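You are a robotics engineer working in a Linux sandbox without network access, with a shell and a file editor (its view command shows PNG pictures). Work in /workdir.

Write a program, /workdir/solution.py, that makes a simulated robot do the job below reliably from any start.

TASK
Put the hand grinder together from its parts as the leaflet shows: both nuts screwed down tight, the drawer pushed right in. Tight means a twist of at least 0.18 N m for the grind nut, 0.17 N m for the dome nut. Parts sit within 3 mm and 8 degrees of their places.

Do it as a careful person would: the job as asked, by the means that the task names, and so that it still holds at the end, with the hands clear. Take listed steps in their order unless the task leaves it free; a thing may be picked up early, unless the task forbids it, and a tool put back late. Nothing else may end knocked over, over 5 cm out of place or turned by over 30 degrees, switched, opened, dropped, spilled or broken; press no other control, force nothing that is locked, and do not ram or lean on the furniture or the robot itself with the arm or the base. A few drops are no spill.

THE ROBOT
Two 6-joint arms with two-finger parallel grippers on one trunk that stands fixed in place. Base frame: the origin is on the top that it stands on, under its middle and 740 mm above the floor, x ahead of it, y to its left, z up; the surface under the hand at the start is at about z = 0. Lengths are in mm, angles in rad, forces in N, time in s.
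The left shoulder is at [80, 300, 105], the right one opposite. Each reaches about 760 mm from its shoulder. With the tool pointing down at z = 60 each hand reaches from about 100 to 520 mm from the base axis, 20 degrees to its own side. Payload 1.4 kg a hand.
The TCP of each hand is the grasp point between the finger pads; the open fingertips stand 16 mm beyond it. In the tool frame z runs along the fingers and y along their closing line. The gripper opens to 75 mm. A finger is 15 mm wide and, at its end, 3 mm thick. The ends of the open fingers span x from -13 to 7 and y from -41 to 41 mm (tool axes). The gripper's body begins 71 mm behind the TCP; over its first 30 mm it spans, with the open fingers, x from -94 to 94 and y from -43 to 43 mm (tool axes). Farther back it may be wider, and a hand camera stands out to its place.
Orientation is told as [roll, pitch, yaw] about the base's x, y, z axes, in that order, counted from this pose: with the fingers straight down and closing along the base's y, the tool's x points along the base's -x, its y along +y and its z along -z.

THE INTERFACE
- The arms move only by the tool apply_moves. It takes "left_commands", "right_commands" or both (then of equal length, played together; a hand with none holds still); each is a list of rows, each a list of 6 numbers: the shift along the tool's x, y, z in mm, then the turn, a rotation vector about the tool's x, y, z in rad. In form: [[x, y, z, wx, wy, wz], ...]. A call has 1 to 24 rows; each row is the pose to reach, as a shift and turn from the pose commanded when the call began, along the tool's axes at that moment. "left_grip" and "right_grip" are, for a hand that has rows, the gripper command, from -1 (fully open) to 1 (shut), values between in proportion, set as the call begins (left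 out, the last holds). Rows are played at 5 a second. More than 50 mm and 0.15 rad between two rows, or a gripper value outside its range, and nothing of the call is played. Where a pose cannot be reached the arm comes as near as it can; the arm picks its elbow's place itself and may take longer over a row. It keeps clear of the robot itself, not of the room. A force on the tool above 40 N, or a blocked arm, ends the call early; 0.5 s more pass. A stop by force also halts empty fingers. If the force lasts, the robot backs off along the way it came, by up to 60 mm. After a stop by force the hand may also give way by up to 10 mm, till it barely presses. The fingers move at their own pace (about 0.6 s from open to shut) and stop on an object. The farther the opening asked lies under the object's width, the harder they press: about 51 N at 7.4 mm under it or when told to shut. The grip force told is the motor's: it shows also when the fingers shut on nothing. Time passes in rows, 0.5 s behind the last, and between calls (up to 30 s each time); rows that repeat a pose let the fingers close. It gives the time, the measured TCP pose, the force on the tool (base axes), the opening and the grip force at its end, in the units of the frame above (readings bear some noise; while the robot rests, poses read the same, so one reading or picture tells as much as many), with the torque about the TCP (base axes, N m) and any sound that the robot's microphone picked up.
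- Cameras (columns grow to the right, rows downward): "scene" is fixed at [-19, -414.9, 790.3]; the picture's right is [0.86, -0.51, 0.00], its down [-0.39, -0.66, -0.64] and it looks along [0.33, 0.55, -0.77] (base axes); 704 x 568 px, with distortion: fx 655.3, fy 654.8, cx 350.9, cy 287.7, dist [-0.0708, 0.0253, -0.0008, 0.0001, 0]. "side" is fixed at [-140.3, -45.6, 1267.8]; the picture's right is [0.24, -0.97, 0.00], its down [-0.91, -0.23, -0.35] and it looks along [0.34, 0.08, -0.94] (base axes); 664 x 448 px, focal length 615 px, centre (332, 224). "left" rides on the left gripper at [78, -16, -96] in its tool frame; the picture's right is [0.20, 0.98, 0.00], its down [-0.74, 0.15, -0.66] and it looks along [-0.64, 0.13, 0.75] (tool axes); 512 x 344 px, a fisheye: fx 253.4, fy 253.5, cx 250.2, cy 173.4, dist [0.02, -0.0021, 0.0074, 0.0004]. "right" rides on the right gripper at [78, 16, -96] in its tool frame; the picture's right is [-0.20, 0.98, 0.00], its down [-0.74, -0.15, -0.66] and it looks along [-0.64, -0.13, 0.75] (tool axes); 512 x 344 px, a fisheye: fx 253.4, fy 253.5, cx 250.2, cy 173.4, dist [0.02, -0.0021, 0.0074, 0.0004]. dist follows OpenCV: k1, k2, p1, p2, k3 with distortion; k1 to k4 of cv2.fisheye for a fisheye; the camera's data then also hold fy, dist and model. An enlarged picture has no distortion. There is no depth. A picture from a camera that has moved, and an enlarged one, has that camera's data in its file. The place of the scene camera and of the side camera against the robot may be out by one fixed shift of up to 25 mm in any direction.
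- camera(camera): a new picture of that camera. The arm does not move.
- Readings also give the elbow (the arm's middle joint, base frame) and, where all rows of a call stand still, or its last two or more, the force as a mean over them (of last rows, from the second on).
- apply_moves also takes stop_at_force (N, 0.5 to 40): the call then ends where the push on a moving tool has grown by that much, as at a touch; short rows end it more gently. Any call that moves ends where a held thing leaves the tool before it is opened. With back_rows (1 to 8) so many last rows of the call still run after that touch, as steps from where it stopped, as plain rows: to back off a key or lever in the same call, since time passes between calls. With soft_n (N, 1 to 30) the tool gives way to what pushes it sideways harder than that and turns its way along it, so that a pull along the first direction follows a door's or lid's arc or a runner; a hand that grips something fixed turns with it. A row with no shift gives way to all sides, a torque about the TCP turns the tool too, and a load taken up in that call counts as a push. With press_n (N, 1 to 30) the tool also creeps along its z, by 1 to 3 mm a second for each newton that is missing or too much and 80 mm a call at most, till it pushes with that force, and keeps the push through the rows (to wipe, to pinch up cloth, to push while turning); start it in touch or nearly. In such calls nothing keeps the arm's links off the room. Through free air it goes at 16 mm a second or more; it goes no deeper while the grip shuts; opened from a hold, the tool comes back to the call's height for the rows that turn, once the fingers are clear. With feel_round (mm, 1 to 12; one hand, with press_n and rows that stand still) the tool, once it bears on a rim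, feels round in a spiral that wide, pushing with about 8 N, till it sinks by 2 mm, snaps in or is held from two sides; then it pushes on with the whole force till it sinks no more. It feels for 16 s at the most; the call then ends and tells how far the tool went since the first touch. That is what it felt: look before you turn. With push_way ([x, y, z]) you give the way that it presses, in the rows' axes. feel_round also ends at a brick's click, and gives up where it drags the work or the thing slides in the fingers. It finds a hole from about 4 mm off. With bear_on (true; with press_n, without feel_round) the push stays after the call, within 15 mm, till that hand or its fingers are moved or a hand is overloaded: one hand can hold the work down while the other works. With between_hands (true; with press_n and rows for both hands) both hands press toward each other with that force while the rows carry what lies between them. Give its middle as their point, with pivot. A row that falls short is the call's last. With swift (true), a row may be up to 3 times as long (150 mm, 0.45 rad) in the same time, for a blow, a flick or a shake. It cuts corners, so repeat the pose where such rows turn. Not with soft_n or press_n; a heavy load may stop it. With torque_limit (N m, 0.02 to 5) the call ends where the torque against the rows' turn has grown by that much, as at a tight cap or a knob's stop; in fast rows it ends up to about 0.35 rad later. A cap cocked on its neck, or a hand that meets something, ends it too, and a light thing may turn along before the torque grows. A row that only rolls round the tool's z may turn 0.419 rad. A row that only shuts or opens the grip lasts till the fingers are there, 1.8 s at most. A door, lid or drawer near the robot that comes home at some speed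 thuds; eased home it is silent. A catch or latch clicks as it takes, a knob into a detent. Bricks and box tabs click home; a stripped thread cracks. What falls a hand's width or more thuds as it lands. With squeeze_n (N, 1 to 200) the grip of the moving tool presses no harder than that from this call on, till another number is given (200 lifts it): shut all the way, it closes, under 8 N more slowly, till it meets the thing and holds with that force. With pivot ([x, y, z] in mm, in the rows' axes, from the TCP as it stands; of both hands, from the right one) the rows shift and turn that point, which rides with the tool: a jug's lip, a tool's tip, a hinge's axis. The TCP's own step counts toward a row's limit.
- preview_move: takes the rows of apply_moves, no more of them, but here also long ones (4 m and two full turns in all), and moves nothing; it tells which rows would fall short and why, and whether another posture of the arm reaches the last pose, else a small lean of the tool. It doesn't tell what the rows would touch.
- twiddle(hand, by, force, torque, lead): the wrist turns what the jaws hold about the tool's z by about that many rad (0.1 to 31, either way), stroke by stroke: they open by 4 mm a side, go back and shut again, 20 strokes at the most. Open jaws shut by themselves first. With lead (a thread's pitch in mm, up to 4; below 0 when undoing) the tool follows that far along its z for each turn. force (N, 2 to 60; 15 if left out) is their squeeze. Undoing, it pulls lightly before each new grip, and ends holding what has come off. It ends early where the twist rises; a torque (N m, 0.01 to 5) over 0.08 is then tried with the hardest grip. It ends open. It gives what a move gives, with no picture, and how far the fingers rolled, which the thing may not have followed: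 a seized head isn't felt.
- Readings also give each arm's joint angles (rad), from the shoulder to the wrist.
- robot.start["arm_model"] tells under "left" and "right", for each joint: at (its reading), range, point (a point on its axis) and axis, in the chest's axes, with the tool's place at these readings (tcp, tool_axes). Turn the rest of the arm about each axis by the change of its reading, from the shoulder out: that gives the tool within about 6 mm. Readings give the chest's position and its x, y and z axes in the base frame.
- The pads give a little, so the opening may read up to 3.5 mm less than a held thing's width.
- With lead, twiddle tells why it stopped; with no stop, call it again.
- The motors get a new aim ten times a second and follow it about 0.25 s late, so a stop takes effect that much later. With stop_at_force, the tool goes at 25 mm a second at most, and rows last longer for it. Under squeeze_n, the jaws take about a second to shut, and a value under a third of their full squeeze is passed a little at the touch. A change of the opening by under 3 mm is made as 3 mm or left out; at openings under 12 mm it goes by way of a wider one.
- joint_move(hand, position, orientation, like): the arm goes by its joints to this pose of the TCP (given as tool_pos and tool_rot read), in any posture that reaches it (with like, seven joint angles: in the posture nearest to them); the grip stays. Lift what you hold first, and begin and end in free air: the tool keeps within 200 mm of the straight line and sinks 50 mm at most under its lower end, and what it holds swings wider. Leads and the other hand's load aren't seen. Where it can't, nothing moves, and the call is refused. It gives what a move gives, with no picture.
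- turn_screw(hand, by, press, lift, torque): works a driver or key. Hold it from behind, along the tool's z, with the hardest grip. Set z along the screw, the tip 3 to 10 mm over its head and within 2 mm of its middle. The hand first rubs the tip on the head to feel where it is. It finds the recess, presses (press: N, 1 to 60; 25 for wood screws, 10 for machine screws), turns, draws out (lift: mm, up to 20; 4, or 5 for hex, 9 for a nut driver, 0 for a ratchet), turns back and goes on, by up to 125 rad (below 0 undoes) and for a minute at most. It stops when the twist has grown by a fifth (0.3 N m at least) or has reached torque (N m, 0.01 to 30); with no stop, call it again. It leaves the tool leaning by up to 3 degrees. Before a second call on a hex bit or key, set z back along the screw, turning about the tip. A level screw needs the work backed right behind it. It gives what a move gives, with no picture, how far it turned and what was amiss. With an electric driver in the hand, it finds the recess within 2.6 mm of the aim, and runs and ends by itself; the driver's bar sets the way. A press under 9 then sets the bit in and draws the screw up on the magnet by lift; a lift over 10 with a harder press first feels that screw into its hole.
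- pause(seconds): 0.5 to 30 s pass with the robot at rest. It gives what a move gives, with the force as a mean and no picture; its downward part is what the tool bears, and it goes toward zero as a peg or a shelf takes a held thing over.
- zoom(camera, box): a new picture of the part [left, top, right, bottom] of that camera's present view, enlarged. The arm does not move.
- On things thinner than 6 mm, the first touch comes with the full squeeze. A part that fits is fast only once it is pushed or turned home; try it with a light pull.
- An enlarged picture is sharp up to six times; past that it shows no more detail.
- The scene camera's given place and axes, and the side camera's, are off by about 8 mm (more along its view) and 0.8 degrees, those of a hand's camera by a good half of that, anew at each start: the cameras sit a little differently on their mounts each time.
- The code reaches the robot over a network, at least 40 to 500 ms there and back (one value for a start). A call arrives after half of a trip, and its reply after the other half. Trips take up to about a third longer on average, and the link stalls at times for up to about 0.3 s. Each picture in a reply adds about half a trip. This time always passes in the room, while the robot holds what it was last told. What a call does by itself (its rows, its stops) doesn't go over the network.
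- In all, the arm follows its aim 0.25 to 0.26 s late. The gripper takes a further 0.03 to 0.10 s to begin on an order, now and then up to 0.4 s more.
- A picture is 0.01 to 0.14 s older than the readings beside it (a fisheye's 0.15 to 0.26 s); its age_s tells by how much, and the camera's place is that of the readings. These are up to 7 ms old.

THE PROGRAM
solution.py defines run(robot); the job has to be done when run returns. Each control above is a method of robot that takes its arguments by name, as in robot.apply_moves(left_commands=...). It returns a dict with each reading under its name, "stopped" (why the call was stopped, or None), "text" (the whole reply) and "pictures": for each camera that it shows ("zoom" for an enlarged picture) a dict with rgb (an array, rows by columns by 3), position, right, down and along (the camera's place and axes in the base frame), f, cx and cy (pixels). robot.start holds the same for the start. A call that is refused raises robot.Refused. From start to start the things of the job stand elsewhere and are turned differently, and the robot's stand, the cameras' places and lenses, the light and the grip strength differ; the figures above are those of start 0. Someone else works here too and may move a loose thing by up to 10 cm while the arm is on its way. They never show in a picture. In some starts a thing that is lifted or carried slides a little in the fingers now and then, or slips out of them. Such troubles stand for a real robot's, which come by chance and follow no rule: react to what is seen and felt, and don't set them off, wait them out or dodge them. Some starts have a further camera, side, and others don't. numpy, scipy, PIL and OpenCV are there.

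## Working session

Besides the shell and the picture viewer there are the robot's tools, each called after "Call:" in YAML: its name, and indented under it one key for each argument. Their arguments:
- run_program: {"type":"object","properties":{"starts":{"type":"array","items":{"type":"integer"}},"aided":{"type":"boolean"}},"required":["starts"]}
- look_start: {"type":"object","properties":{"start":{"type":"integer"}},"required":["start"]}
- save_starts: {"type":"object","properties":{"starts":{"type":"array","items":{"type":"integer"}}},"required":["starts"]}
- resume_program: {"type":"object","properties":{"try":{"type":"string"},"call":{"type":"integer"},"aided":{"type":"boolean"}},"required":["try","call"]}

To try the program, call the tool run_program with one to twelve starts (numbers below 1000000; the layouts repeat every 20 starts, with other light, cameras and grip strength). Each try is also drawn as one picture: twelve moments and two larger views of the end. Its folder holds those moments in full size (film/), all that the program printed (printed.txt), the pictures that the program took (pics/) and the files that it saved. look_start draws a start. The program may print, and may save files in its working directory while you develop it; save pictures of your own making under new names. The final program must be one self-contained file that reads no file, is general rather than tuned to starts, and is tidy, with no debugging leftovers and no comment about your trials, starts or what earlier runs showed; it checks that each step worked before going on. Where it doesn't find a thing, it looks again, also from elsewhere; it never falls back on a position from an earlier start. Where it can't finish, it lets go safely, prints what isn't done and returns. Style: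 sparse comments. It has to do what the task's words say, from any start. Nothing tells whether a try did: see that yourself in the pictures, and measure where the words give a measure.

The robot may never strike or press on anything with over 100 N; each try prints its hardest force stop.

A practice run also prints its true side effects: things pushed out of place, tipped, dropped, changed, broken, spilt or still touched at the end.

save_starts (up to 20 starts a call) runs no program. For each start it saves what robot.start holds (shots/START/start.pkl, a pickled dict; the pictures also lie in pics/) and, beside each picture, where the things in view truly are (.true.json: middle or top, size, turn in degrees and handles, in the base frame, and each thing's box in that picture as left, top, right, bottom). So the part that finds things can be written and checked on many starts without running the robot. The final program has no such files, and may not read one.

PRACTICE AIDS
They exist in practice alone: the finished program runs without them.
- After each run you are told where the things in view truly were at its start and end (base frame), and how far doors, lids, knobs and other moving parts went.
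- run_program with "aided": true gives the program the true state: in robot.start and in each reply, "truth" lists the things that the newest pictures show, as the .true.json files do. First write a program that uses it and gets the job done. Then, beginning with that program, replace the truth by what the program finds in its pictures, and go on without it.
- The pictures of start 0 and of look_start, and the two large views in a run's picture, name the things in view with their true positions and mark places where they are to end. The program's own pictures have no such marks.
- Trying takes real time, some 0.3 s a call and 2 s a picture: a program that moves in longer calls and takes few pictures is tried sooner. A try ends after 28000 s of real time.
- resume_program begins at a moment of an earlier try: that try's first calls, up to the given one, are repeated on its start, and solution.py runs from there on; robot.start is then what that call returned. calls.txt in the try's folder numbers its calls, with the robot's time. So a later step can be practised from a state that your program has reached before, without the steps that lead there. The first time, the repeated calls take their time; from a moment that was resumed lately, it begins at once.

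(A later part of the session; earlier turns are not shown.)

```bash
cd /workdir && cat src/vision.py src/world.py
```

```text
from shapes import *

# ---------------------------------------------------------------- matching shapes to pictures

FAINT = .03


def camera_pose(picture):
    u, _, vt = np.linalg.svd(np.array([picture["right"], picture["down"], picture["along"]], float).T)
    T = shift(picture["position"])
    T[:3, :3] = u @ vt
    return T


def to_pixels(picture, c):
    """Points in a camera's axes to pixels of its picture."""
    k = picture.get("dist")
    if picture.get("model") == "fisheye":
        t = np.arctan2(norm(c[..., :2]), c[..., 2])
        xy = unit(c[..., :2]) * (t * (1 + k[0] * t**2 + k[1] * t**4 + k[2] * t**6 + k[3] * t**8))[..., None]
    else:
        xy = c[..., :2] / np.maximum(c[..., 2:], 1e-3)
        if k is not None:
            x, y = np.clip(xy[..., 0], -1.2, 1.2), np.clip(xy[..., 1], -1.2, 1.2)
            r2 = x * x + y * y
            g = 1 + k[0] * r2 + k[1] * r2**2 + k[4] * r2**3
            xy = np.stack([x * g + 2 * k[2] * x * y + k[3] * (r2 + 2 * x * x), y * g + k[2] * (r2 + 2 * y * y) + 2 * k[3] * x * y], -1)
    return xy * [picture["f"], picture.get("fy", picture["f"])] + [picture["cx"], picture["cy"]]


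def resample(picture, rays):
    """The picture's colours along a grid of rays, and where it has them."""
    uv = (to_pixels(picture, rays) - .5).astype(np.float32)
    rgb = picture["rgb"]
    valid = (uv > 2).all(-1) & (uv < np.array(rgb.shape[1::-1]) - 3).all(-1) & (rays[..., 2] > 0)
    coarse = np.median(norm(np.diff(uv, axis=1))[valid[:, 1:]]) if valid[:, 1:].any() else 1
    if coarse > 1.2:
        rgb = cv2.GaussianBlur(rgb, (0, 0), .45 * coarse)
    return cv2.remap(rgb, uv[..., 0], uv[..., 1], cv2.INTER_CUBIC, borderMode=cv2.BORDER_REPLICATE), valid


def tones(rgb):
    """Log colours with their hue brought out."""
    tone = np.log(rgb.astype(np.float32) + 20)
    return tone + 1.5 * (tone - tone.mean(2, keepdims=True))


class View:
    """A pinhole cut-out of a picture that shows `reach` mm round a target."""

    def __init__(self, picture, camera, target, reach, size, screen=None):
        self.eye, self.size, self.screen = camera[:3, 3], size, screen
        z = unit(target - self.eye)
        x = unit(np.cross(z, camera[:3, 1]))
        self.pose = shift(self.eye)
        self.pose[:3, :3] = np.c_[x, np.cross(z, x), z]
        self.back, self.mid = inv(self.pose), (size - 1) / 2
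        self.f = size / 2 * max(norm(target - self.eye) / reach, .8)
        self.scale = self.f / norm(target - self.eye)
        g = (np.arange(size) - self.mid) / self.f
        rays = np.dstack([*np.meshgrid(g, g), np.ones((size, size))]) @ self.pose[:3, :3].T @ camera[:3, :3]
        self.rgb, self.valid = resample(picture, rays)
        self.tone = tones(self.rgb)
        self.slopes, self.edge_maps = {}, []

    def project(self, points):
        c = apply(self.back, points)
        return c[..., :2] / np.maximum(c[..., 2:], 1) * self.f + self.mid

    def gradient(self, blur):
        if blur not in self.slopes:
            smooth = cv2.GaussianBlur(self.tone, (0, 0), blur)
            self.slopes[blur] = [cv2.Sobel(smooth, -1, *d, scale=blur / 8) for d in ((1, 0), (0, 1))]
        return self.slopes[blur]

    def shows(self, uv):
        i = np.round(uv).astype(int)
        inside = ((i >= 0) & (i < self.size)).all(-1)
        i = np.clip(i, 0, self.size - 1)
        return inside & self.valid[i[..., 1], i[..., 0]]

    def samples(self, shape, T, most=600):
        """Points on the shape's visible edges, with their pixels, normals and weights."""
        eye = apply(inv(T), self.eye)
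        front = ((eye - shape.start)[:, None] * shape.faces).sum(2) > 0
        rim = front[:, 0] != front[:, 1]
        i = np.flatnonzero(rim | (shape.sharp & front[:, 0]))
        a, b = (self.project(apply(T, p)) for p in (shape.start[i], shape.start[i] + shape.span[i]))
        length = norm(b - a) * (self.shows(a) | self.shows(b))
        total = np.r_[0, np.cumsum(length)]
        spacing = max(3, total[-1] / most)
        along = np.arange(spacing / 2, total[-1], spacing)
        k = np.searchsorted(total, along) - 1
        points = shape.start[i[k]] + shape.span[i[k]] * ((along - total[k]) / length[k])[:, None]
        normal = unit((b - a)[k])[:, ::-1] * [1, -1]
        placed = apply(T, points)
        uv = self.project(placed)
        keep = np.flatnonzero(self.shows(uv) & ~screened(shape.pieces, points, eye))
        if self.screen:
            aside = normal[keep] @ self.pose[:3, :2].T * norm(placed[keep] - self.eye)[:, None] * 2.5 / self.f
            keep = keep[~self.screen(np.vstack([placed[keep] + aside, placed[keep] - aside]), self.eye).reshape(2, -1).any(0)]
        return points[keep], uv[keep], normal[keep], np.where(rim[i[k[keep]]], 1, .5) * spacing / 3

    def edge_peaks(self, uv, normal, span, blur):
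        """Offsets and strengths of the picture's edges along each normal."""
        d = np.arange(-span, span + 1)
        tangent = normal[:, ::-1] * [1, -1]
        at = uv[:, None] + normal[:, None] * d[:, None]
        rows = [(at + tangent[:, None] * k).astype(np.float32) for k in (-2, 0, 2)]
        gx, gy = (np.mean([cv2.remap(g, m[..., 0], m[..., 1], cv2.INTER_LINEAR) for m in rows], 0) for g in self.gradient(blur))
        across, along = (norm(gx * v[:, 0, None, None] + gy * v[:, 1, None, None]) for v in (normal, tangent))
        a, b, c = across[:, :-2], across[:, 1:-1], across[:, 2:]
        peak = (b > a) & (b >= c) & self.shows(at[:, 1:-1])
        offset = d[1:-1] + np.where(peak, (a - c) / (2 * (a - 2 * b + c) - 1e-9), 0)
        e = np.maximum(b - 1.5 * along[:, 1:-1], 0) ** 2
        return offset, peak * e / (e + FAINT**2)

    def match(self, shape, T, span):
        """Shift a shape across the view, by span mm at most, to where most of its edges are."""
        if not self.edge_maps:
            gx, gy = self.gradient(1.3)
            for a in np.arange(8) * np.pi / 8:
                c, s = np.float32(np.cos(a)), np.float32(np.sin(a))
                e = np.maximum(norm(gx * c + gy * s) - 1.2 * norm(gy * c - gx * s), 0) ** 2
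                e = (e / (e + FAINT**2) * self.valid).astype(np.float32)
                self.edge_maps.append(np.pad(e - .6 * cv2.blur(e, (15, 15)), self.size))
        span = min(int(span * self.scale) + 1, self.size // 2)
        _, uv, normal, weight = self.samples(shape, T, 250)
        bins = np.round(heading(normal) * 8 / np.pi).astype(int) % 8
        score = np.zeros((2 * span + 1,) * 2, np.float32)
        for b, (u, v), w in zip(bins, np.round(uv).astype(int) + self.size - span, weight):
            cv2.scaleAdd(self.edge_maps[b][v:v + 2 * span + 1, u:u + 2 * span + 1], float(w), score, score)
        _, best, _, at = cv2.minMaxLoc(score)
        turn = np.cross(Z, np.r_[(np.array(at) - span) / self.f, 0]) * (best > 0)
        return best / (weight.sum() + 10), nudge(T, self.eye, np.r_[0, 0, 0, self.pose[:3, :3] @ turn])

    def fit(self, shape, T, prior, doubt, spreads=(4, 2, 1.2)):
        """Slide a shape from T onto the edges, held to the prior pose with covariance doubt.

        Gives the share of its edges that were found, the pose, and the information on that pose."""
        stiffness = np.linalg.inv(doubt)
        for spread in spreads:
            points, uv, normal, weight = self.samples(shape, T)
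            if weight.sum() < 8:
                return 0., T, np.zeros((6, 6))
            offset, strength = self.edge_peaks(uv, normal, int(2.5 * spread) + 2, 1.6 if spread > 3 else 1.1)
            for sigma in np.geomspace(spread, max(spread / 2, .7), 6):
                centre, p = apply(T, shape.middle), apply(T, points)
                c = apply(self.back, p)
                gap = offset - ((self.project(p) - uv) * normal).sum(1)[:, None]
                share = strength * np.exp(-gap**2 / (2 * sigma**2))
                move = np.c_[normal, -(normal * c[:, :2]).sum(1) / c[:, 2]] * (self.f / c[:, 2:]) @ self.pose[:3, :3].T
                J = np.c_[move, np.cross(p - centre, move)]
                w = .3 * weight / (share.sum(1) + .15) / sigma**2
                information = J.T @ (J * (w * share.sum(1))[:, None])
                pull = J.T @ (w * (share * gap).sum(1)) - stiffness @ step_between(prior, T, shape.middle)
                T = nudge(T, centre, 1.2 * np.linalg.solve(information + stiffness, pull))
        return weight @ (strength * np.exp(-gap**2 / 2)).max(1) / (weight.sum() + 5), T, information
from vision import *

# ---------------------------------------------------------------- what is known

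DEG = np.pi / 180
FOUND = .42


class Trouble(Exception):
    """A step could not be done."""


def spreads(mm, degrees):
    return np.r_[np.broadcast_to(mm, 3), np.broadcast_to(degrees, 3) * DEG]


def twist(step, centre=np.zeros(3)):
    return nudge(SAME, centre, step)


class World:
    """The places of things and the errors of arms and cameras, kept in one Kalman filter."""

    WANDER = spreads(1, .25)

    def __init__(self, robot):
        self.robot, self.lenses = robot, robot.start["pictures"]
        self.state, self.doubt, self.slots = np.zeros(0), np.zeros((0, 0)), {}
        self.shapes = {name: Shape(pieces) for name, pieces in PIECES.items()}
        self.anchors, self.holders, self.joints, self.widths, self.mounts = {}, {}, {}, {}, {}
        for name, picture in self.lenses.items():
            self.mounts[name] = camera_pose(picture)
            self.reset((name, "camera"), spreads(3, .5) if name in SIDES else spreads(18, .7))
        for hand in SIDES:
            self.mounts[hand] = inv(read_tool(robot.start, hand)) @ self.mounts[hand]
            self.reset((hand, "joints"), np.array([1, 1, 1.2, 2.8, 1.6, 1.6]) * DEG)
            self.reset((hand, "base"), spreads([9, 6, 6], [.5, 1, .1]))
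            self.reset((hand, "tool"), spreads(2, .3))
            self.reset((hand, "wander"), self.WANDER)
        self.note(robot.start)

    def reset(self, key, spread):
        if key not in self.slots:
            self.slots[key] = np.arange(6) + len(self.state)
            self.state, self.doubt = np.pad(self.state, (0, 6)), np.pad(self.doubt, (0, 6))
        i = self.slots[key]
        self.state[i] = self.doubt[i] = self.doubt[:, i] = 0
        self.doubt[i, i] = spread**2

    def loosen(self, key, spread):
        self.doubt[self.slots[key], self.slots[key]] += spread**2

    def value(self, key):
        return self.state[self.slots[key]]

    def put(self, name, T, spread, holder=None):
        self.anchors[name] = inv(self.tool(holder)) @ T if holder else T
        self.holders[name] = holder
        self.reset(name, spread)

    def forget(self, name):
        self.anchors.pop(name, None)

    def note(self, reply):
        self.reply = reply
        for hand in SIDES:
            self.widths[hand] = reply[hand + "_width"]
            self.note_tool(hand, read_tool(reply, hand))

    def note_tool(self, hand, reading):
        """A hand's unexplained error is forgotten as it moves."""
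        q = solve_joints(hand, reading)
        if np.isnan(q).any():
            raise Trouble(f"the {hand} arm is stretched out")
        kept = np.exp(-max(norm(q - self.joints.get(hand, q)) - .004, 0) / .6)
        i = self.slots[hand, "wander"]
        self.state[i] *= kept
        self.doubt[i] *= kept
        self.doubt[:, i] *= kept
        self.loosen((hand, "wander"), self.WANDER * np.sqrt(1 - kept**2))
        self.joints[hand] = q

    def arm_errors(self, hand):
        return twist(self.value((hand, "base")), arm_base(hand)), twist(self.value((hand, "tool")) + self.value((hand, "wander")))

    def frames(self, hand, q):
        base, tool = self.arm_errors(hand)
        frames = [base @ frame for frame in link_frames(hand, q + self.value((hand, "joints")))]
        return frames[:-1] + [frames[-1] @ tool]

    def joints_for(self, hand, T):
        base, tool = self.arm_errors(hand)
        return solve_joints(hand, inv(base) @ T @ inv(tool)) - self.value((hand, "joints"))

    def tool(self, hand):
        return self.frames(hand, self.joints[hand])[-1]

    def camera(self, name):
        T = self.mounts[name] @ twist(self.value((name, "camera")))
        return self.tool(name) @ T if name in SIDES else T

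    def pose(self, name):
        T = self.anchors[name]
        if self.holders[name]:
            T = self.tool(self.holders[name]) @ T
        return nudge(T, apply(T, self.shapes[name].middle), self.value(name))

    def middle(self, name):
        return apply(self.pose(name), self.shapes[name].middle)

    def solids(self, without=()):
        """All that stands about, by name, as pieces in the base frame."""
        found = {hand: arm_pieces(hand, self.frames(hand, self.joints[hand]), self.widths[hand]) for hand in SIDES}
        found["trunk"] = [TRUNK]
        for name in self.anchors.keys() - set(without):
            T = self.pose(name)
            found[name] = [piece.moved(T) for piece in self.shapes[name].pieces]
        return {name: pieces for name, pieces in found.items() if name not in without}

    def screen(self, camera, without=()):
        """A test of which points the camera cannot see."""
        solids = self.solids({"board", *without})
        if camera in solids:
            solids[camera].pop()
        pieces = sum(solids.values(), [])
        return lambda points, eye: screened(pieces, points, eye)

    def picture(self, camera, target=None, reach=None):
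        """A new picture, enlarged on a target if one is given; None if that is out of view."""
        if target is None:
            picture = self.robot.camera(camera=camera)["pictures"][camera]
        else:
            lens, c = self.lenses[camera], apply(inv(self.camera(camera)), target)
            size, uv = np.array(lens["rgb"].shape[1::-1]), to_pixels(lens, c)
            half = max(lens["f"] * np.arctan(1.15 * reach / norm(c)), size[1] / 10)
            box = np.clip([uv - half, uv + half], 0, size).astype(int)
            if c[2] < 0 or (box[1] - box[0]).min() < half:
                return None
            picture = self.robot.zoom(camera=camera, box=box.ravel().tolist())["pictures"]["zoom"]
        if camera in SIDES:
            self.note_tool(camera, camera_pose(picture) @ inv(self.mounts[camera]))
        return picture

    def sensitivity(self, camera, name):
        """How a thing seems to move in a camera with each entry of the state."""
        T, middle, placed = self.pose(name), self.shapes[name].middle, self.camera(camera)
        J = np.zeros((6, len(self.state)))
        for key, slot in self.slots.items():
            if key == name or key[0] in (camera, self.holders[name]):
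                for i in slot:
                    self.state[i] += 1e-4
                    J[:, i] = step_between(T, placed @ inv(self.camera(camera)) @ self.pose(name), middle) / 1e-4
                    self.state[i] -= 1e-4
        return J

    def leeway(self, camera, name):
        J = self.sensitivity(camera, name)
        return J @ self.doubt @ J.T

    def absorb(self, J, news, noise):
        gain = self.doubt @ J.T @ np.linalg.inv(J @ self.doubt @ J.T + noise)
        self.state += gain @ news
        self.doubt -= gain @ J @ self.doubt
        self.doubt = (self.doubt + self.doubt.T) / 2

    def update(self, camera, name, T, information):
        """Take in that a camera saw a thing at T. A surprising sight is put down to the thing having moved."""
        J, shape = self.sensitivity(camera, name), self.shapes[name]
        sight = self.middle(name) - self.camera(camera)[:3, 3]
        noise = np.diag(spreads(.1 + norm(sight) / 2000, .1 + 12 / shape.radius) ** 2)
        noise[:3, :3] += np.outer(sight, sight) * (.003 + .06 / shape.radius) ** 2
        noise += np.linalg.inv(information + np.diag(spreads(100, 300) ** -2))
        news = step_between(self.pose(name), T, shape.middle)
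        self.surprise = news @ np.linalg.solve(J @ self.doubt @ J.T + noise, news)
        if self.surprise > 30 and name not in SIDES:
            self.loosen(name, np.abs(news))
        self.absorb(J, news, noise)

    def support(self, point):
        if "board" in self.anchors and (np.abs(apply(inv(self.pose("board")), point)[:2]) < BOARD[:2]).all():
            return BOARD[2]
        return 0

    def laid(self, name, T):
        """T, lowered or raised till the thing bears on the board or the table."""
        points = apply(T, self.shapes[name].start)
        low = points[:, 2].min()
        return shift(Z * (self.support(points[points[:, 2] < low + 1].mean(0)) - low)) @ T

    def rest(self, name):
        """Take in that a thing lies on something, and lies flat if it nearly does."""
        T = self.pose(name)
        turn = np.cross(T[:3, 2], Z * np.sign(T[2, 2]))
        flat = norm(turn) < min(7 * DEG, 3.5 / self.shapes[name].radius + 2 * DEG)
        level = nudge(T, self.middle(name), np.r_[0, 0, 0, turn * flat])
        rows = [2, 3, 4] if flat else [2]
        news = step_between(T, self.laid(name, level), self.shapes[name].middle)[rows]
        self.absorb(np.eye(len(self.state))[self.slots[name][rows]], news, np.diag(spreads(.4 if flat else 1.5, .2)[rows] ** 2))

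    def measure(self, camera, picture, name, focus=None, reach=None, least=FOUND):
        """Fit a thing near where it is expected and take the result in. Gives the fit's score."""
        if picture is None:
            return 0.
        shape, prior, leeway = self.shapes[name], self.pose(name), self.leeway(camera, name)
        placed, screen = self.camera(camera), self.screen(camera, [name])
        span = 3 * np.sqrt(np.linalg.eigvalsh(leeway[:3, :3])[-1]) + 2
        doubt = 3 * leeway + np.diag(spreads(1, 1) ** 2)
        focus, reach = apply(prior, shape.middle) if focus is None else focus, reach or shape.radius
        view = View(picture, placed, focus, reach + span, 160, screen)
        turns = np.linspace(-1, 1, 5) * 2 * np.sqrt(leeway[5, 5]) if 1e-3 < leeway[5, 5] < .1 else [0]
        T = max((view.match(shape, nudge(prior, focus, np.r_[0, 0, 0, 0, 0, a]), span) for a in turns), key=first)[1]
        T = view.fit(shape, T, prior, doubt, (3, 1.5))[1]
        size = int(np.clip(2.2 * reach * picture["f"] / norm(focus - placed[:3, 3]), 120, 240 + 2 * reach))
        view = View(picture, placed, apply(T @ inv(prior), focus), 1.1 * reach + 1, min(size, 440), screen)
        score, T, information = view.fit(shape, T, prior, doubt)
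        self.last = view, T
        if score >= least:
            self.update(camera, name, T, information)
        return score

    def look(self, camera, name, least=FOUND):
        """Measure a thing in a picture of its own."""
        span = 3 * np.sqrt(np.linalg.eigvalsh(self.leeway(camera, name)[:3, :3])[-1])
        picture = self.picture(camera, self.middle(name), self.shapes[name].radius + span + 3)
        return self.measure(camera, picture, name, least=least)

    def measure_fingers(self, camera, picture, hand):
        """Tie a camera to the fingers that its picture shows."""
        self.shapes[hand] = shape = Shape(finger_pieces(self.widths[hand], FINGER[1:]))
        shape.span[shape.start[:, 2] < -46] = 0
        self.put(hand, self.tool(hand), spreads(.1, .05), hand)
        score = self.measure(camera, picture, hand)
        self.forget(hand)
        return score
```

```bash
cd /workdir && cat src/arms.py src/survey.py
```

```text
from world import *

# ---------------------------------------------------------------- moving an arm

LOOKOUTS = np.array([(.45, -.6, 1.7, 1.35, .85, -1.8), (.1, -.25, 1.6, 1.4, .65, -1.85), (-.6, -.45, 1.4, 1.4, -.55, 1.8)])
TIPS = 10


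class Arm:
    def __init__(self, world, hand):
        self.world, self.hand = world, hand
        self.lookouts = LOOKOUTS * [SIDES[hand], 1, 1, 1, SIDES[hand], SIDES[hand]]
        self.take_command()

    @property
    def pose(self):
        return self.world.tool(self.hand)

    @property
    def width(self):
        return self.world.widths[self.hand]

    @property
    def load(self):
        return next((name for name in self.world.anchors if self.world.holders[name] == self.hand), None)

    def take_command(self):
        """Rows count from the commanded pose, so make that pose known."""
        self.command = read_tool(self.world.reply, self.hand)
        angles = Rotation.from_matrix((self.command @ DOWN)[:3, :3]).as_euler("xyz")
        self.world.note(self.world.robot.joint_move(hand=self.hand, position=self.command[:3, 3].tolist(), orientation=angles.tolist()))

    def aim(self):
        return self.world.frames(self.hand, solve_joints(self.hand, self.command))[-1]

    def play(self, joints, opening=None, **options):
        """Run through postures, one a row. False if that was cut short."""
        if np.isnan(joints).any():
            raise Trouble(f"the {self.hand} arm cannot reach")
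        poses = link_frames(self.hand, np.clip(joints, LOWEST + .005, HIGHEST - .005))[-1]
        if opening is not None:
            options[self.hand + "_grip"] = float(np.clip(1 - opening / 37.5, -1, 1))
        for i in range(0, len(poses), 24):
            options[self.hand + "_commands"] = [step_between(SAME, inv(self.command) @ T).tolist() for T in poses[i:i + 24]]
            reply = self.world.robot.apply_moves(**options)
            self.world.note(reply)
            self.command = poses[i:i + 24][-1]
            if "commanded pose is now the measured" in reply["text"]:
                self.command = read_tool(reply, self.hand)
                return False
            if reply["stopped"] or "out of reach" in reply["text"]:
                self.take_command()
                return False
        return True

    def follow(self, joints, pace=40, hold=0, **options):
        """Run along a finely sampled path, by pace mm a row at most."""
        joints = np.vstack([solve_joints(self.hand, self.command), joints])
        T = link_frames(self.hand, joints)[-1]
        turn = np.arccos(np.clip(((T[1:, :3, :3] * T[:-1, :3, :3]).sum((1, 2)) - 1) / 2, -1, 1))
        rows = np.r_[0, np.cumsum(np.maximum(norm(np.diff(T[:, :3, 3], axis=0)) / pace, turn / .125) + 1e-9)]
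        if np.isnan(rows).any():
            raise Trouble(f"the {self.hand} arm cannot reach")
        marks = np.r_[np.linspace(0, rows[-1], int(rows[-1]) + 2)[1:], [rows[-1]] * hold]
        return self.play(np.array([np.interp(marks, rows, column) for column in joints.T]).T, **options)

    def glide(self, T, pace=15, **options):
        """Go straight to a pose."""
        start = self.aim()
        step = step_between(start, T)
        line = np.array([nudge(start, start[:3, 3], step * t) for t in np.linspace(0, 1, 9)[1:]])
        return self.follow(self.world.joints_for(self.hand, line), pace, **options)

    def move(self, by, **options):
        return self.glide(shift(by) @ self.aim(), **options)

    def grip(self, opening, rows=4, **options):
        return self.follow(solve_joints(self.hand, self.command), hold=rows, opening=opening, **options)

    def settle(self, T, within=(.8, .8, 1), tries=5):
        """Work the tool onto a pose against the joints' friction."""
        for _ in range(tries):
            miss, aim = step_between(self.pose, T), self.aim()
            if (np.abs(miss[:3]) < within).all() and norm(miss[3:]) < DEG:
                return True
            lead = step_between(T, aim) + .7 * miss
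            self.glide(nudge(T, T[:3, 3], np.clip(lead, -spreads(9, 3), spreads(9, 3))), pace=3, hold=1)
        return False

    def gaps(self, q, width, touch=(), laden=False):
        """The free space round the arm in each posture. The fingertips may come close to what is in `touch`."""
        world, balls = self.world, hand_balls(self.hand, width)
        balls[:, 3] += .05 * np.clip(8 - balls[:, 2], 0, 100)
        frames = world.frames(self.hand, q)
        foot, shoulder, elbow, wrist = (frame[:, :3, 3] for frame in frames[:4])
        points = apply(frames[-1], balls[:-2, :3])
        own = np.min([rod_distance(points, *rod) for rod in ((foot, shoulder), (shoulder, elbow), (elbow, wrist))], 0)
        gaps = (own - balls[:-2, 3] - 42).min(1)
        if laden and self.load:
            outline = apply(inv(self.pose) @ world.pose(self.load), world.shapes[self.load].start)
            outline = outline[np.unique(np.floor(outline / 12), axis=0, return_index=True)[1]]
            balls = np.vstack([balls, np.c_[outline, np.full(len(outline), 2)]])
        forearm = elbow[:, None] + (wrist - elbow)[:, None] * np.linspace(0, 1, 5)[:, None]
        points, radii = np.hstack([apply(frames[-1], balls[:, :3]), forearm]), np.r_[balls[:, 3], [55] * 5]
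        near = np.where(np.arange(len(radii)) < TIPS, 8, 1)
        gaps = np.minimum(gaps, ((points[..., 2] - radii) * (near if touch else 1)).min(1))
        for name, pieces in world.solids([self.hand, self.load]).items():
            for piece in pieces:
                close = hull_distance(frames[-1][:, :3, 3], *piece.hull) < (600 if name in (*SIDES, "trunk") else 230)
                free = (hull_distance(points[close], *piece.hull) - radii) * (near if name in touch else 1)
                gaps[close] = np.minimum(gaps[close], free.min(1, initial=999))
        return gaps

    def route(self, goal, width):
        """A clear path in joint space, as short as random detours find it."""
        start = solve_joints(self.hand, self.command)
        ends = self.gaps(np.array([start, goal]), width, laden=True)
        rng = np.random.default_rng(0)
        detours = [[], [self.lookouts[0]]]
        for _ in range(150):
            rise = rng.normal(0, [.2, .3, .25, .25, .2, .3]) * rng.uniform(.2, 1.3) - [0, .15, 0, 0, 0, 0]
            detours += [[start + (goal - start) * rng.uniform() + rise], [start + rise, goal + rise]]
        paths = [np.array([start, *np.clip(np.reshape(vias, (-1, 6)), LOWEST + .04, HIGHEST - .04), goal]) for vias in detours]
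        legs = [norm(np.diff(path, axis=0) * [350, 400, 400, 220, 170, 100]) for path in paths]
        for i in np.argsort([leg.sum() + 20 * len(leg) for leg in legs]):
            done = np.r_[0, np.cumsum(legs[i])]
            marks = np.linspace(0, done[-1], int(done[-1] / 12) + 2)
            q = np.array([np.interp(marks, done, column) for column in paths[i].T]).T
            need = np.minimum(np.minimum(ends[0] - 2 + .08 * marks, ends[1] - 2 + .08 * marks[::-1]), 22)
            if not np.isnan(solve_joints(self.hand, link_frames(self.hand, q)[-1])).any():
                if all((self.gaps(q[k], width, laden=True) > need[k]).all() for k in (slice(2, None, 5), slice(None))):
                    return q
        raise Trouble(f"no clear way for the {self.hand} arm")

    def travel(self, goal, opening=None):
        """Go to a pose or a posture round whatever is in the way."""
        q = goal if goal.ndim == 1 else self.world.joints_for(self.hand, goal)
        if joint_room(q) < 0:
            raise Trouble(f"the {self.hand} arm cannot reach")
        if norm(q - self.world.joints[self.hand]) > .03 or opening is not None:
            path = self.route(q, max(self.width, opening or 0))
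            if not self.follow(path, 30 if self.load else 42, hold=1, opening=opening) and not self.load:
                raise Trouble(f"the {self.hand} arm was stopped on its way")

    def park(self, lookout=0):
        self.travel(self.lookouts[lookout], None if self.load or self.width > 72 else 75)
from arms import *

# ---------------------------------------------------------------- finding things

LARGE = ("body", "hopper", "drawer", "crank")
# the small parts' colours beside the board's: log of red to green, and of blue to green
TINTS = {"ring burr": (-.1, .4), "cone burr": (-.1, .4), "grind nut": (-.1, .4), "dome nut": (0, -.3), "lock ring": (.6, .4)}
TWO_FACED = ("ring burr", "grind nut", "lock ring")
MIDDLE = np.array([330., 50, 10])


def circle(count):
    return np.arange(count) * 2 * np.pi / count


def attitudes(name, rough=False):
    """The ways in which a thing may lie."""
    if name in TINTS:
        tilts = {0: 1, 90: 6} if rough else {0: 1, 22: 6, 45: 10, 68: 12, 90: 12, 112: 12, 145: 8, 180: 1}
        return [spin(Z, a) @ spin(Y, tilt * DEG) for tilt, count in tilts.items() for a in circle(count) if tilt <= 90 or name not in TWO_FACED]
    if name == "crank":
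        return [spin(Z, a) @ spin(X, roll * DEG) for roll in (0, 76, -76) for a in circle(30)]
    return list(spin(Z, circle(36)[:{"body": 9 if rough else 36, "hopper": 18, "drawer": 36}[name]]))


def chroma(pixels):
    r, g, b = np.log(np.mean(pixels, 0) + 8)
    return np.array([r - g, b - g])


class Survey:
    def __init__(self, world, arms):
        self.world, self.arms = world, arms
        self.overviews, self.white = {}, {}

    def overview(self, camera):
        """A whole picture, with the camera's error taken out by means of what is known already."""
        world = self.world
        self.overviews[camera] = picture = world.picture(camera)
        if camera in SIDES and world.widths[camera] > 72:
            world.measure_fingers(camera, picture, camera)
        if "board" not in world.anchors:
            self.find_board(camera)
        if "board" in world.anchors and world.measure(camera, picture, "board") > FOUND:
            grid = np.array([(x, y, 1) for x in np.linspace(-.9, .9, 15) for y in np.linspace(-.9, .9, 9)]) * BOARD
            points, placed = apply(world.pose("board"), grid), world.camera(camera)
            rgb, valid = resample(picture, apply(inv(placed), points).reshape(15, 9, 3))
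            clear = valid.ravel() & ~world.screen(camera)(points, placed[:3, 3])
            self.white[camera] = chroma([np.median(rgb.reshape(-1, 3)[clear], 0)])
        else:
            del self.overviews[camera]

    def view(self, camera, spot, reach, size, picture=None):
        return View(picture or self.overviews[camera], self.world.camera(camera), spot, reach, size, self.world.screen(camera))

    def find_board(self, camera):
        shape, view = self.world.shapes["board"], self.view(camera, MIDDLE, 480, 200)
        places = itertools.product((-60, 0, 60), (-120, -40, 40, 120), circle(90)[:45])
        guesses = [view.match(shape, shift(MIDDLE + [x, y, -10]) @ spin(Z, yaw), 70) for x, y, yaw in places]
        fits = [view.fit(shape, T, T, np.diag(spreads(30, 4) ** 2)) for _, T in sorted(guesses, key=first)[-8:]]
        score, T, _ = max(fits, key=first)
        if score > .55:
            away = heading(T[:3, 0]) + np.pi * (T[:2, 1] @ T[:2, 3] < 0)
            self.world.put("board", shift(T[:3, 3] * [1, 1, 0]) @ spin(Z, away), spreads([40, 40, .1], [.01, .01, 4]))

    def find_leaflet(self):
        """Its stand is looked for all along the board's far side."""
        world, shape = self.world, self.world.shapes["leaflet"]
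        places = itertools.product(range(-200, 201, 20), range(150, 241, 15), np.arange(-9, 10, 3) * DEG)
        poses = [world.pose("board") @ shift((x, y, 0)) @ spin(Z, yaw) for x, y, yaw in places]
        views = {camera: self.view(camera, apply(world.pose("board"), (0, 240, 100)), 450, 220) for camera in self.overviews}
        support = [sum(view.match(shape, T, 4)[0] for view in views.values()) for T in poses]
        world.put("leaflet", poses[np.argmax(support)], spreads([10, 10, .5], [.2, .2, 2]))
        for camera, picture in self.overviews.items():
            world.measure(camera, picture, "leaflet")

    def spots(self):
        """Places round the board where a picture shows something compact that is not known yet."""
        world, found = self.world, []
        grid = np.dstack([*np.meshgrid(np.arange(-480, 480, 2.), np.arange(-380, 300, 2.)), np.full((340, 480), 18)])
        points = apply(world.pose("board"), grid)
        for camera, picture in self.overviews.items():
            placed, screen = world.camera(camera), world.screen(camera)
            rgb, valid = resample(picture, apply(inv(placed), points))
            tone = cv2.GaussianBlur(tones(rgb), (0, 0), 1)
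            gx, gy = np.gradient(tone, axis=(0, 1))
            a, b, c = (cv2.GaussianBlur((u * v).sum(2), (0, 0), 4) for u, v in ((gx, gx), (gx, gy), (gy, gy)))
            busy = np.sqrt(np.maximum(a + c - np.hypot(a - c, 2 * b), 0)) * cv2.erode(valid.astype(np.uint8), np.ones((7, 7)))
            peaks = (busy == cv2.dilate(busy, np.ones((17, 17)))) & (busy > .012) & (points[..., 0] > 20)
            for spot, strength, colour in zip(points[peaks], busy[peaks], cv2.blur(rgb, (9, 9))[peaks]):
                around = spot + 9 * spin(Z, circle(6))[:, :3, 0] - 8 * Z
                if chroma([colour])[0] - self.white[camera][0] > -.45 and screen(around, placed[:3, 3]).sum() < 2:
                    found.append((strength, camera, spot))
        return [(camera, spot) for _, camera, spot in found]

    def guesses(self, name, view, spot, span, rough=False):
        shape = self.world.shapes[name]
        poses = (self.world.laid(name, shift(spot - apply(R, shape.middle)) @ R) for R in attitudes(name, rough))
        return sorted((view.match(shape, T, span) for T in poses), key=first, reverse=True)

    def recognise(self, name, camera, picture, spot, span):
        """How well, and in which pose, a thing fits a close picture."""
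        shape, fits = self.world.shapes[name], []
        view = self.view(camera, spot, shape.radius + span + 3, 170, picture)
        doubt = np.diag(spreads([8, 8, 4], [10, 10, .1] if name in TINTS else [.5, .5, 6] if name == "body" else [5, 5, 6]) ** 2)
        for _, T in self.guesses(name, view, spot, span)[:8]:
            T = view.fit(shape, T, self.world.laid(name, T), doubt, (2.5, 1.2))[1]
            close = self.view(camera, apply(T, shape.middle), 1.2 * shape.radius, int(90 + 2.5 * shape.radius), picture)
            score, T, _ = close.fit(shape, T, self.world.laid(name, T), doubt, (2.5, 1.2))
            outline = close.samples(shape, T)[1]
            score *= min(1, len(outline) / 40)
            if name in TINTS and len(outline):
                inside = cv2.fillConvexPoly(np.zeros(close.valid.shape, np.uint8), cv2.convexHull(outline.astype(np.int32)), 1)
                self.tint = tint = chroma(close.rgb[inside > 0]) - self.white[camera]
                score -= max(norm(tint - TINTS[name]) - .3, 0) * self.K
            fits.append((score + .03 * (T[2, 2] > .98), name, T))
        return max(fits, key=first)
    K=0
```

```bash
cd /workdir && cat dev/aided.py dev/s2.py dev/d2.py dev/mont.py; ls runs shots; ls runs/031_start21
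```

```text
import sys;sys.path.insert(0,'/workdir/src')
from arms import *
import pickle,time
from mont import mont
np.set_printoptions(precision=2,suppress=True,linewidth=180)
TN={'body':'hand grinder body','cone burr':'cone burr','ring burr':'ring burr','hopper':'copper hopper','lock ring':'lock ring','crank':'hand grinder crank','drawer':'hand grinder drawer','grind nut':'grind nut','dome nut':'dome nut','board':'grinder parts board','leaflet':'grinder leaflet'}
SH={k:Shape(v) for k,v in PIECES.items()}
def true_pose(n,o):
    R=spin(Z,np.radians(o['yaw']));m=SH[n].middle.copy()
    if n=='body': m=np.array([0,3.3,83])
    if n=='leaflet': m=np.array([0,96,133])
    return shift(np.array(o['centre'])-apply(R,m))@R
def truth_of(i):
    import json,glob
    th={}
    for f in glob.glob(f'/workdir/shots/{i%20}/pics/*.true.json'):
        for o in json.load(open(f))['things']: th[o['name']]=o
    return {n:th[t] for n,t in TN.items() if t in th}
def draw(view,items,size=None):
    k=(size or view.size)/view.size;im=cv2.resize(view.rgb,None,fx=k,fy=k,interpolation=cv2.INTER_CUBIC)
    for shape,T in items:
        for u,v in view.samples(shape,T)[1]: cv2.circle(im,(int(((u+.5)*k-.5)*16),int(((v+.5)*k-.5)*16)),9,(0,255,255),-1,cv2.LINE_AA,4)
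    return im
def label(im,t): return cv2.putText(im.copy(),t,(2,im.shape[0]-4),0,.4,(255,255,0),1,cv2.LINE_AA)
from aided import *
from survey import *
import types
def load(s):
    log=pickle.load(open(f'../runs/031_start{s}/survey.pkl','rb'));P={c:p for c,n,p in log['pics'] if n is None}
    rob=types.SimpleNamespace(start=log['start'],camera=lambda camera:dict(pictures={camera:P[camera]}))
    w=World(rob);w.note(log['reply']);return log,w,Survey(w,None)
if __name__=='__main__':
  ims=[]
  for s in map(int,sys.argv[1:]):
    log,w,S=load(s);t0=time.time()
    for c in('right','left','scene','side'): S.overview(c)
    t1=time.time();S.find_leaflet();t2=time.time();sp=S.spots()
    print(s,list(S.overviews),[(w.middle(n)-apply(true_pose(n,log['truth'][n]),SH[n].middle)).round() for n in('board','leaflet')],len(sp),round(t1-t0),round(t2-t1),round(time.time()-t2))
    for c in S.overviews:
        v=S.view(c,w.middle('board')+[40,0,0],480,380);im=draw(v,[(SH[n],w.pose(n)) for n in('board','leaflet')])
        for cc,p in sp:
            if cc==c: cv2.circle(im,v.project(p).astype(int).tolist(),5,(0,255,0))
        ims.append(im)
  mont(ims,'../pics/m.png',4)
# survey data: lookout pictures and zooms on the true places
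from aided import *
def run(robot):
    w=World(robot);A={h:Arm(w,h) for h in SIDES};log=dict(start=robot.start,pics=[])
    th={o['name']:o for o in robot.start['truth']};log['truth']=th={n:th[t] for n,t in TN.items() if t in th}
    for h,a in A.items():
        a.glide(shift(a.pose[:3,3]+[-40,0,70])@pointing(heading(a.pose[:3,0]*-1),.4),40);a.park()
    log['reply']=w.reply
    for n,o in th.items(): w.put(n,true_pose(n,o),spreads(1,[.05,.05,.5]) if n!='leaflet' else spreads(15,2))
    for c in w.lenses:
        P=w.picture(c);log['pics'].append((c,None,P));out=[]
        if c in SIDES: out.append(w.measure_fingers(c,P,c))
        for n in('board','body','hopper','drawer','leaflet'):
            if n in th: out.append(w.measure(c,P,n,least=.35))
        print(c,np.array(out))
    for c in SIDES:
        for n in th:
            if n not in('board','leaflet'): log['pics'].append((c,n,w.picture(c,w.middle(n),SH[n].radius+22)))
    pickle.dump(log,open('survey.pkl','wb'))
import sys
from PIL import Image, ImageDraw
def mont(files,out,cols=3,scale=1.0):
    ims=[Image.open(f).convert('RGB') if isinstance(f,str) else Image.fromarray(f) for f in files]
    ims=[i.resize((int(i.width*scale),int(i.height*scale)),Image.LANCZOS) for i in ims]
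    w=max(i.width for i in ims);h=max(i.height for i in ims)
    W=Image.new('RGB',(w*min(cols,len(ims)),h*((len(ims)+cols-1)//cols)))
    for j,(im,f) in enumerate(zip(ims,files)):
        ImageDraw.Draw(im).text((3,3),f.split('/')[-1][:-4] if isinstance(f,str) else str(j),fill=(0,255,0))
        W.paste(im,((j%cols)*w,(j//cols)*h))
    W.save(out)
if __name__=='__main__':
    mont(sys.argv[3:],'/workdir/pics/m.png',int(sys.argv[1]),float(sys.argv[2]))
runs:
001_start0
003_start0
004_start5
005_start5
006_start5
007_start5
008_start5
009_start5
010_start5
011_start5
012_start5
013_start5
014_start5
015_start5
016_start5
017_start5
018_start5
019_start5
020_start5
021_start5
022_start5
023_start5
024_start5
025_start5
026_start5
027_start5
028_start5
029_start5
030_start5
030_start7
031_start20
031_start21
031_start22
031_start23

shots:
0
1
10
11
12
13
14
15
16
17
18
19
2
3
4
5
6
7
8
9
calls.txt
film.png
printed.txt
solution.py
survey.pkl
```

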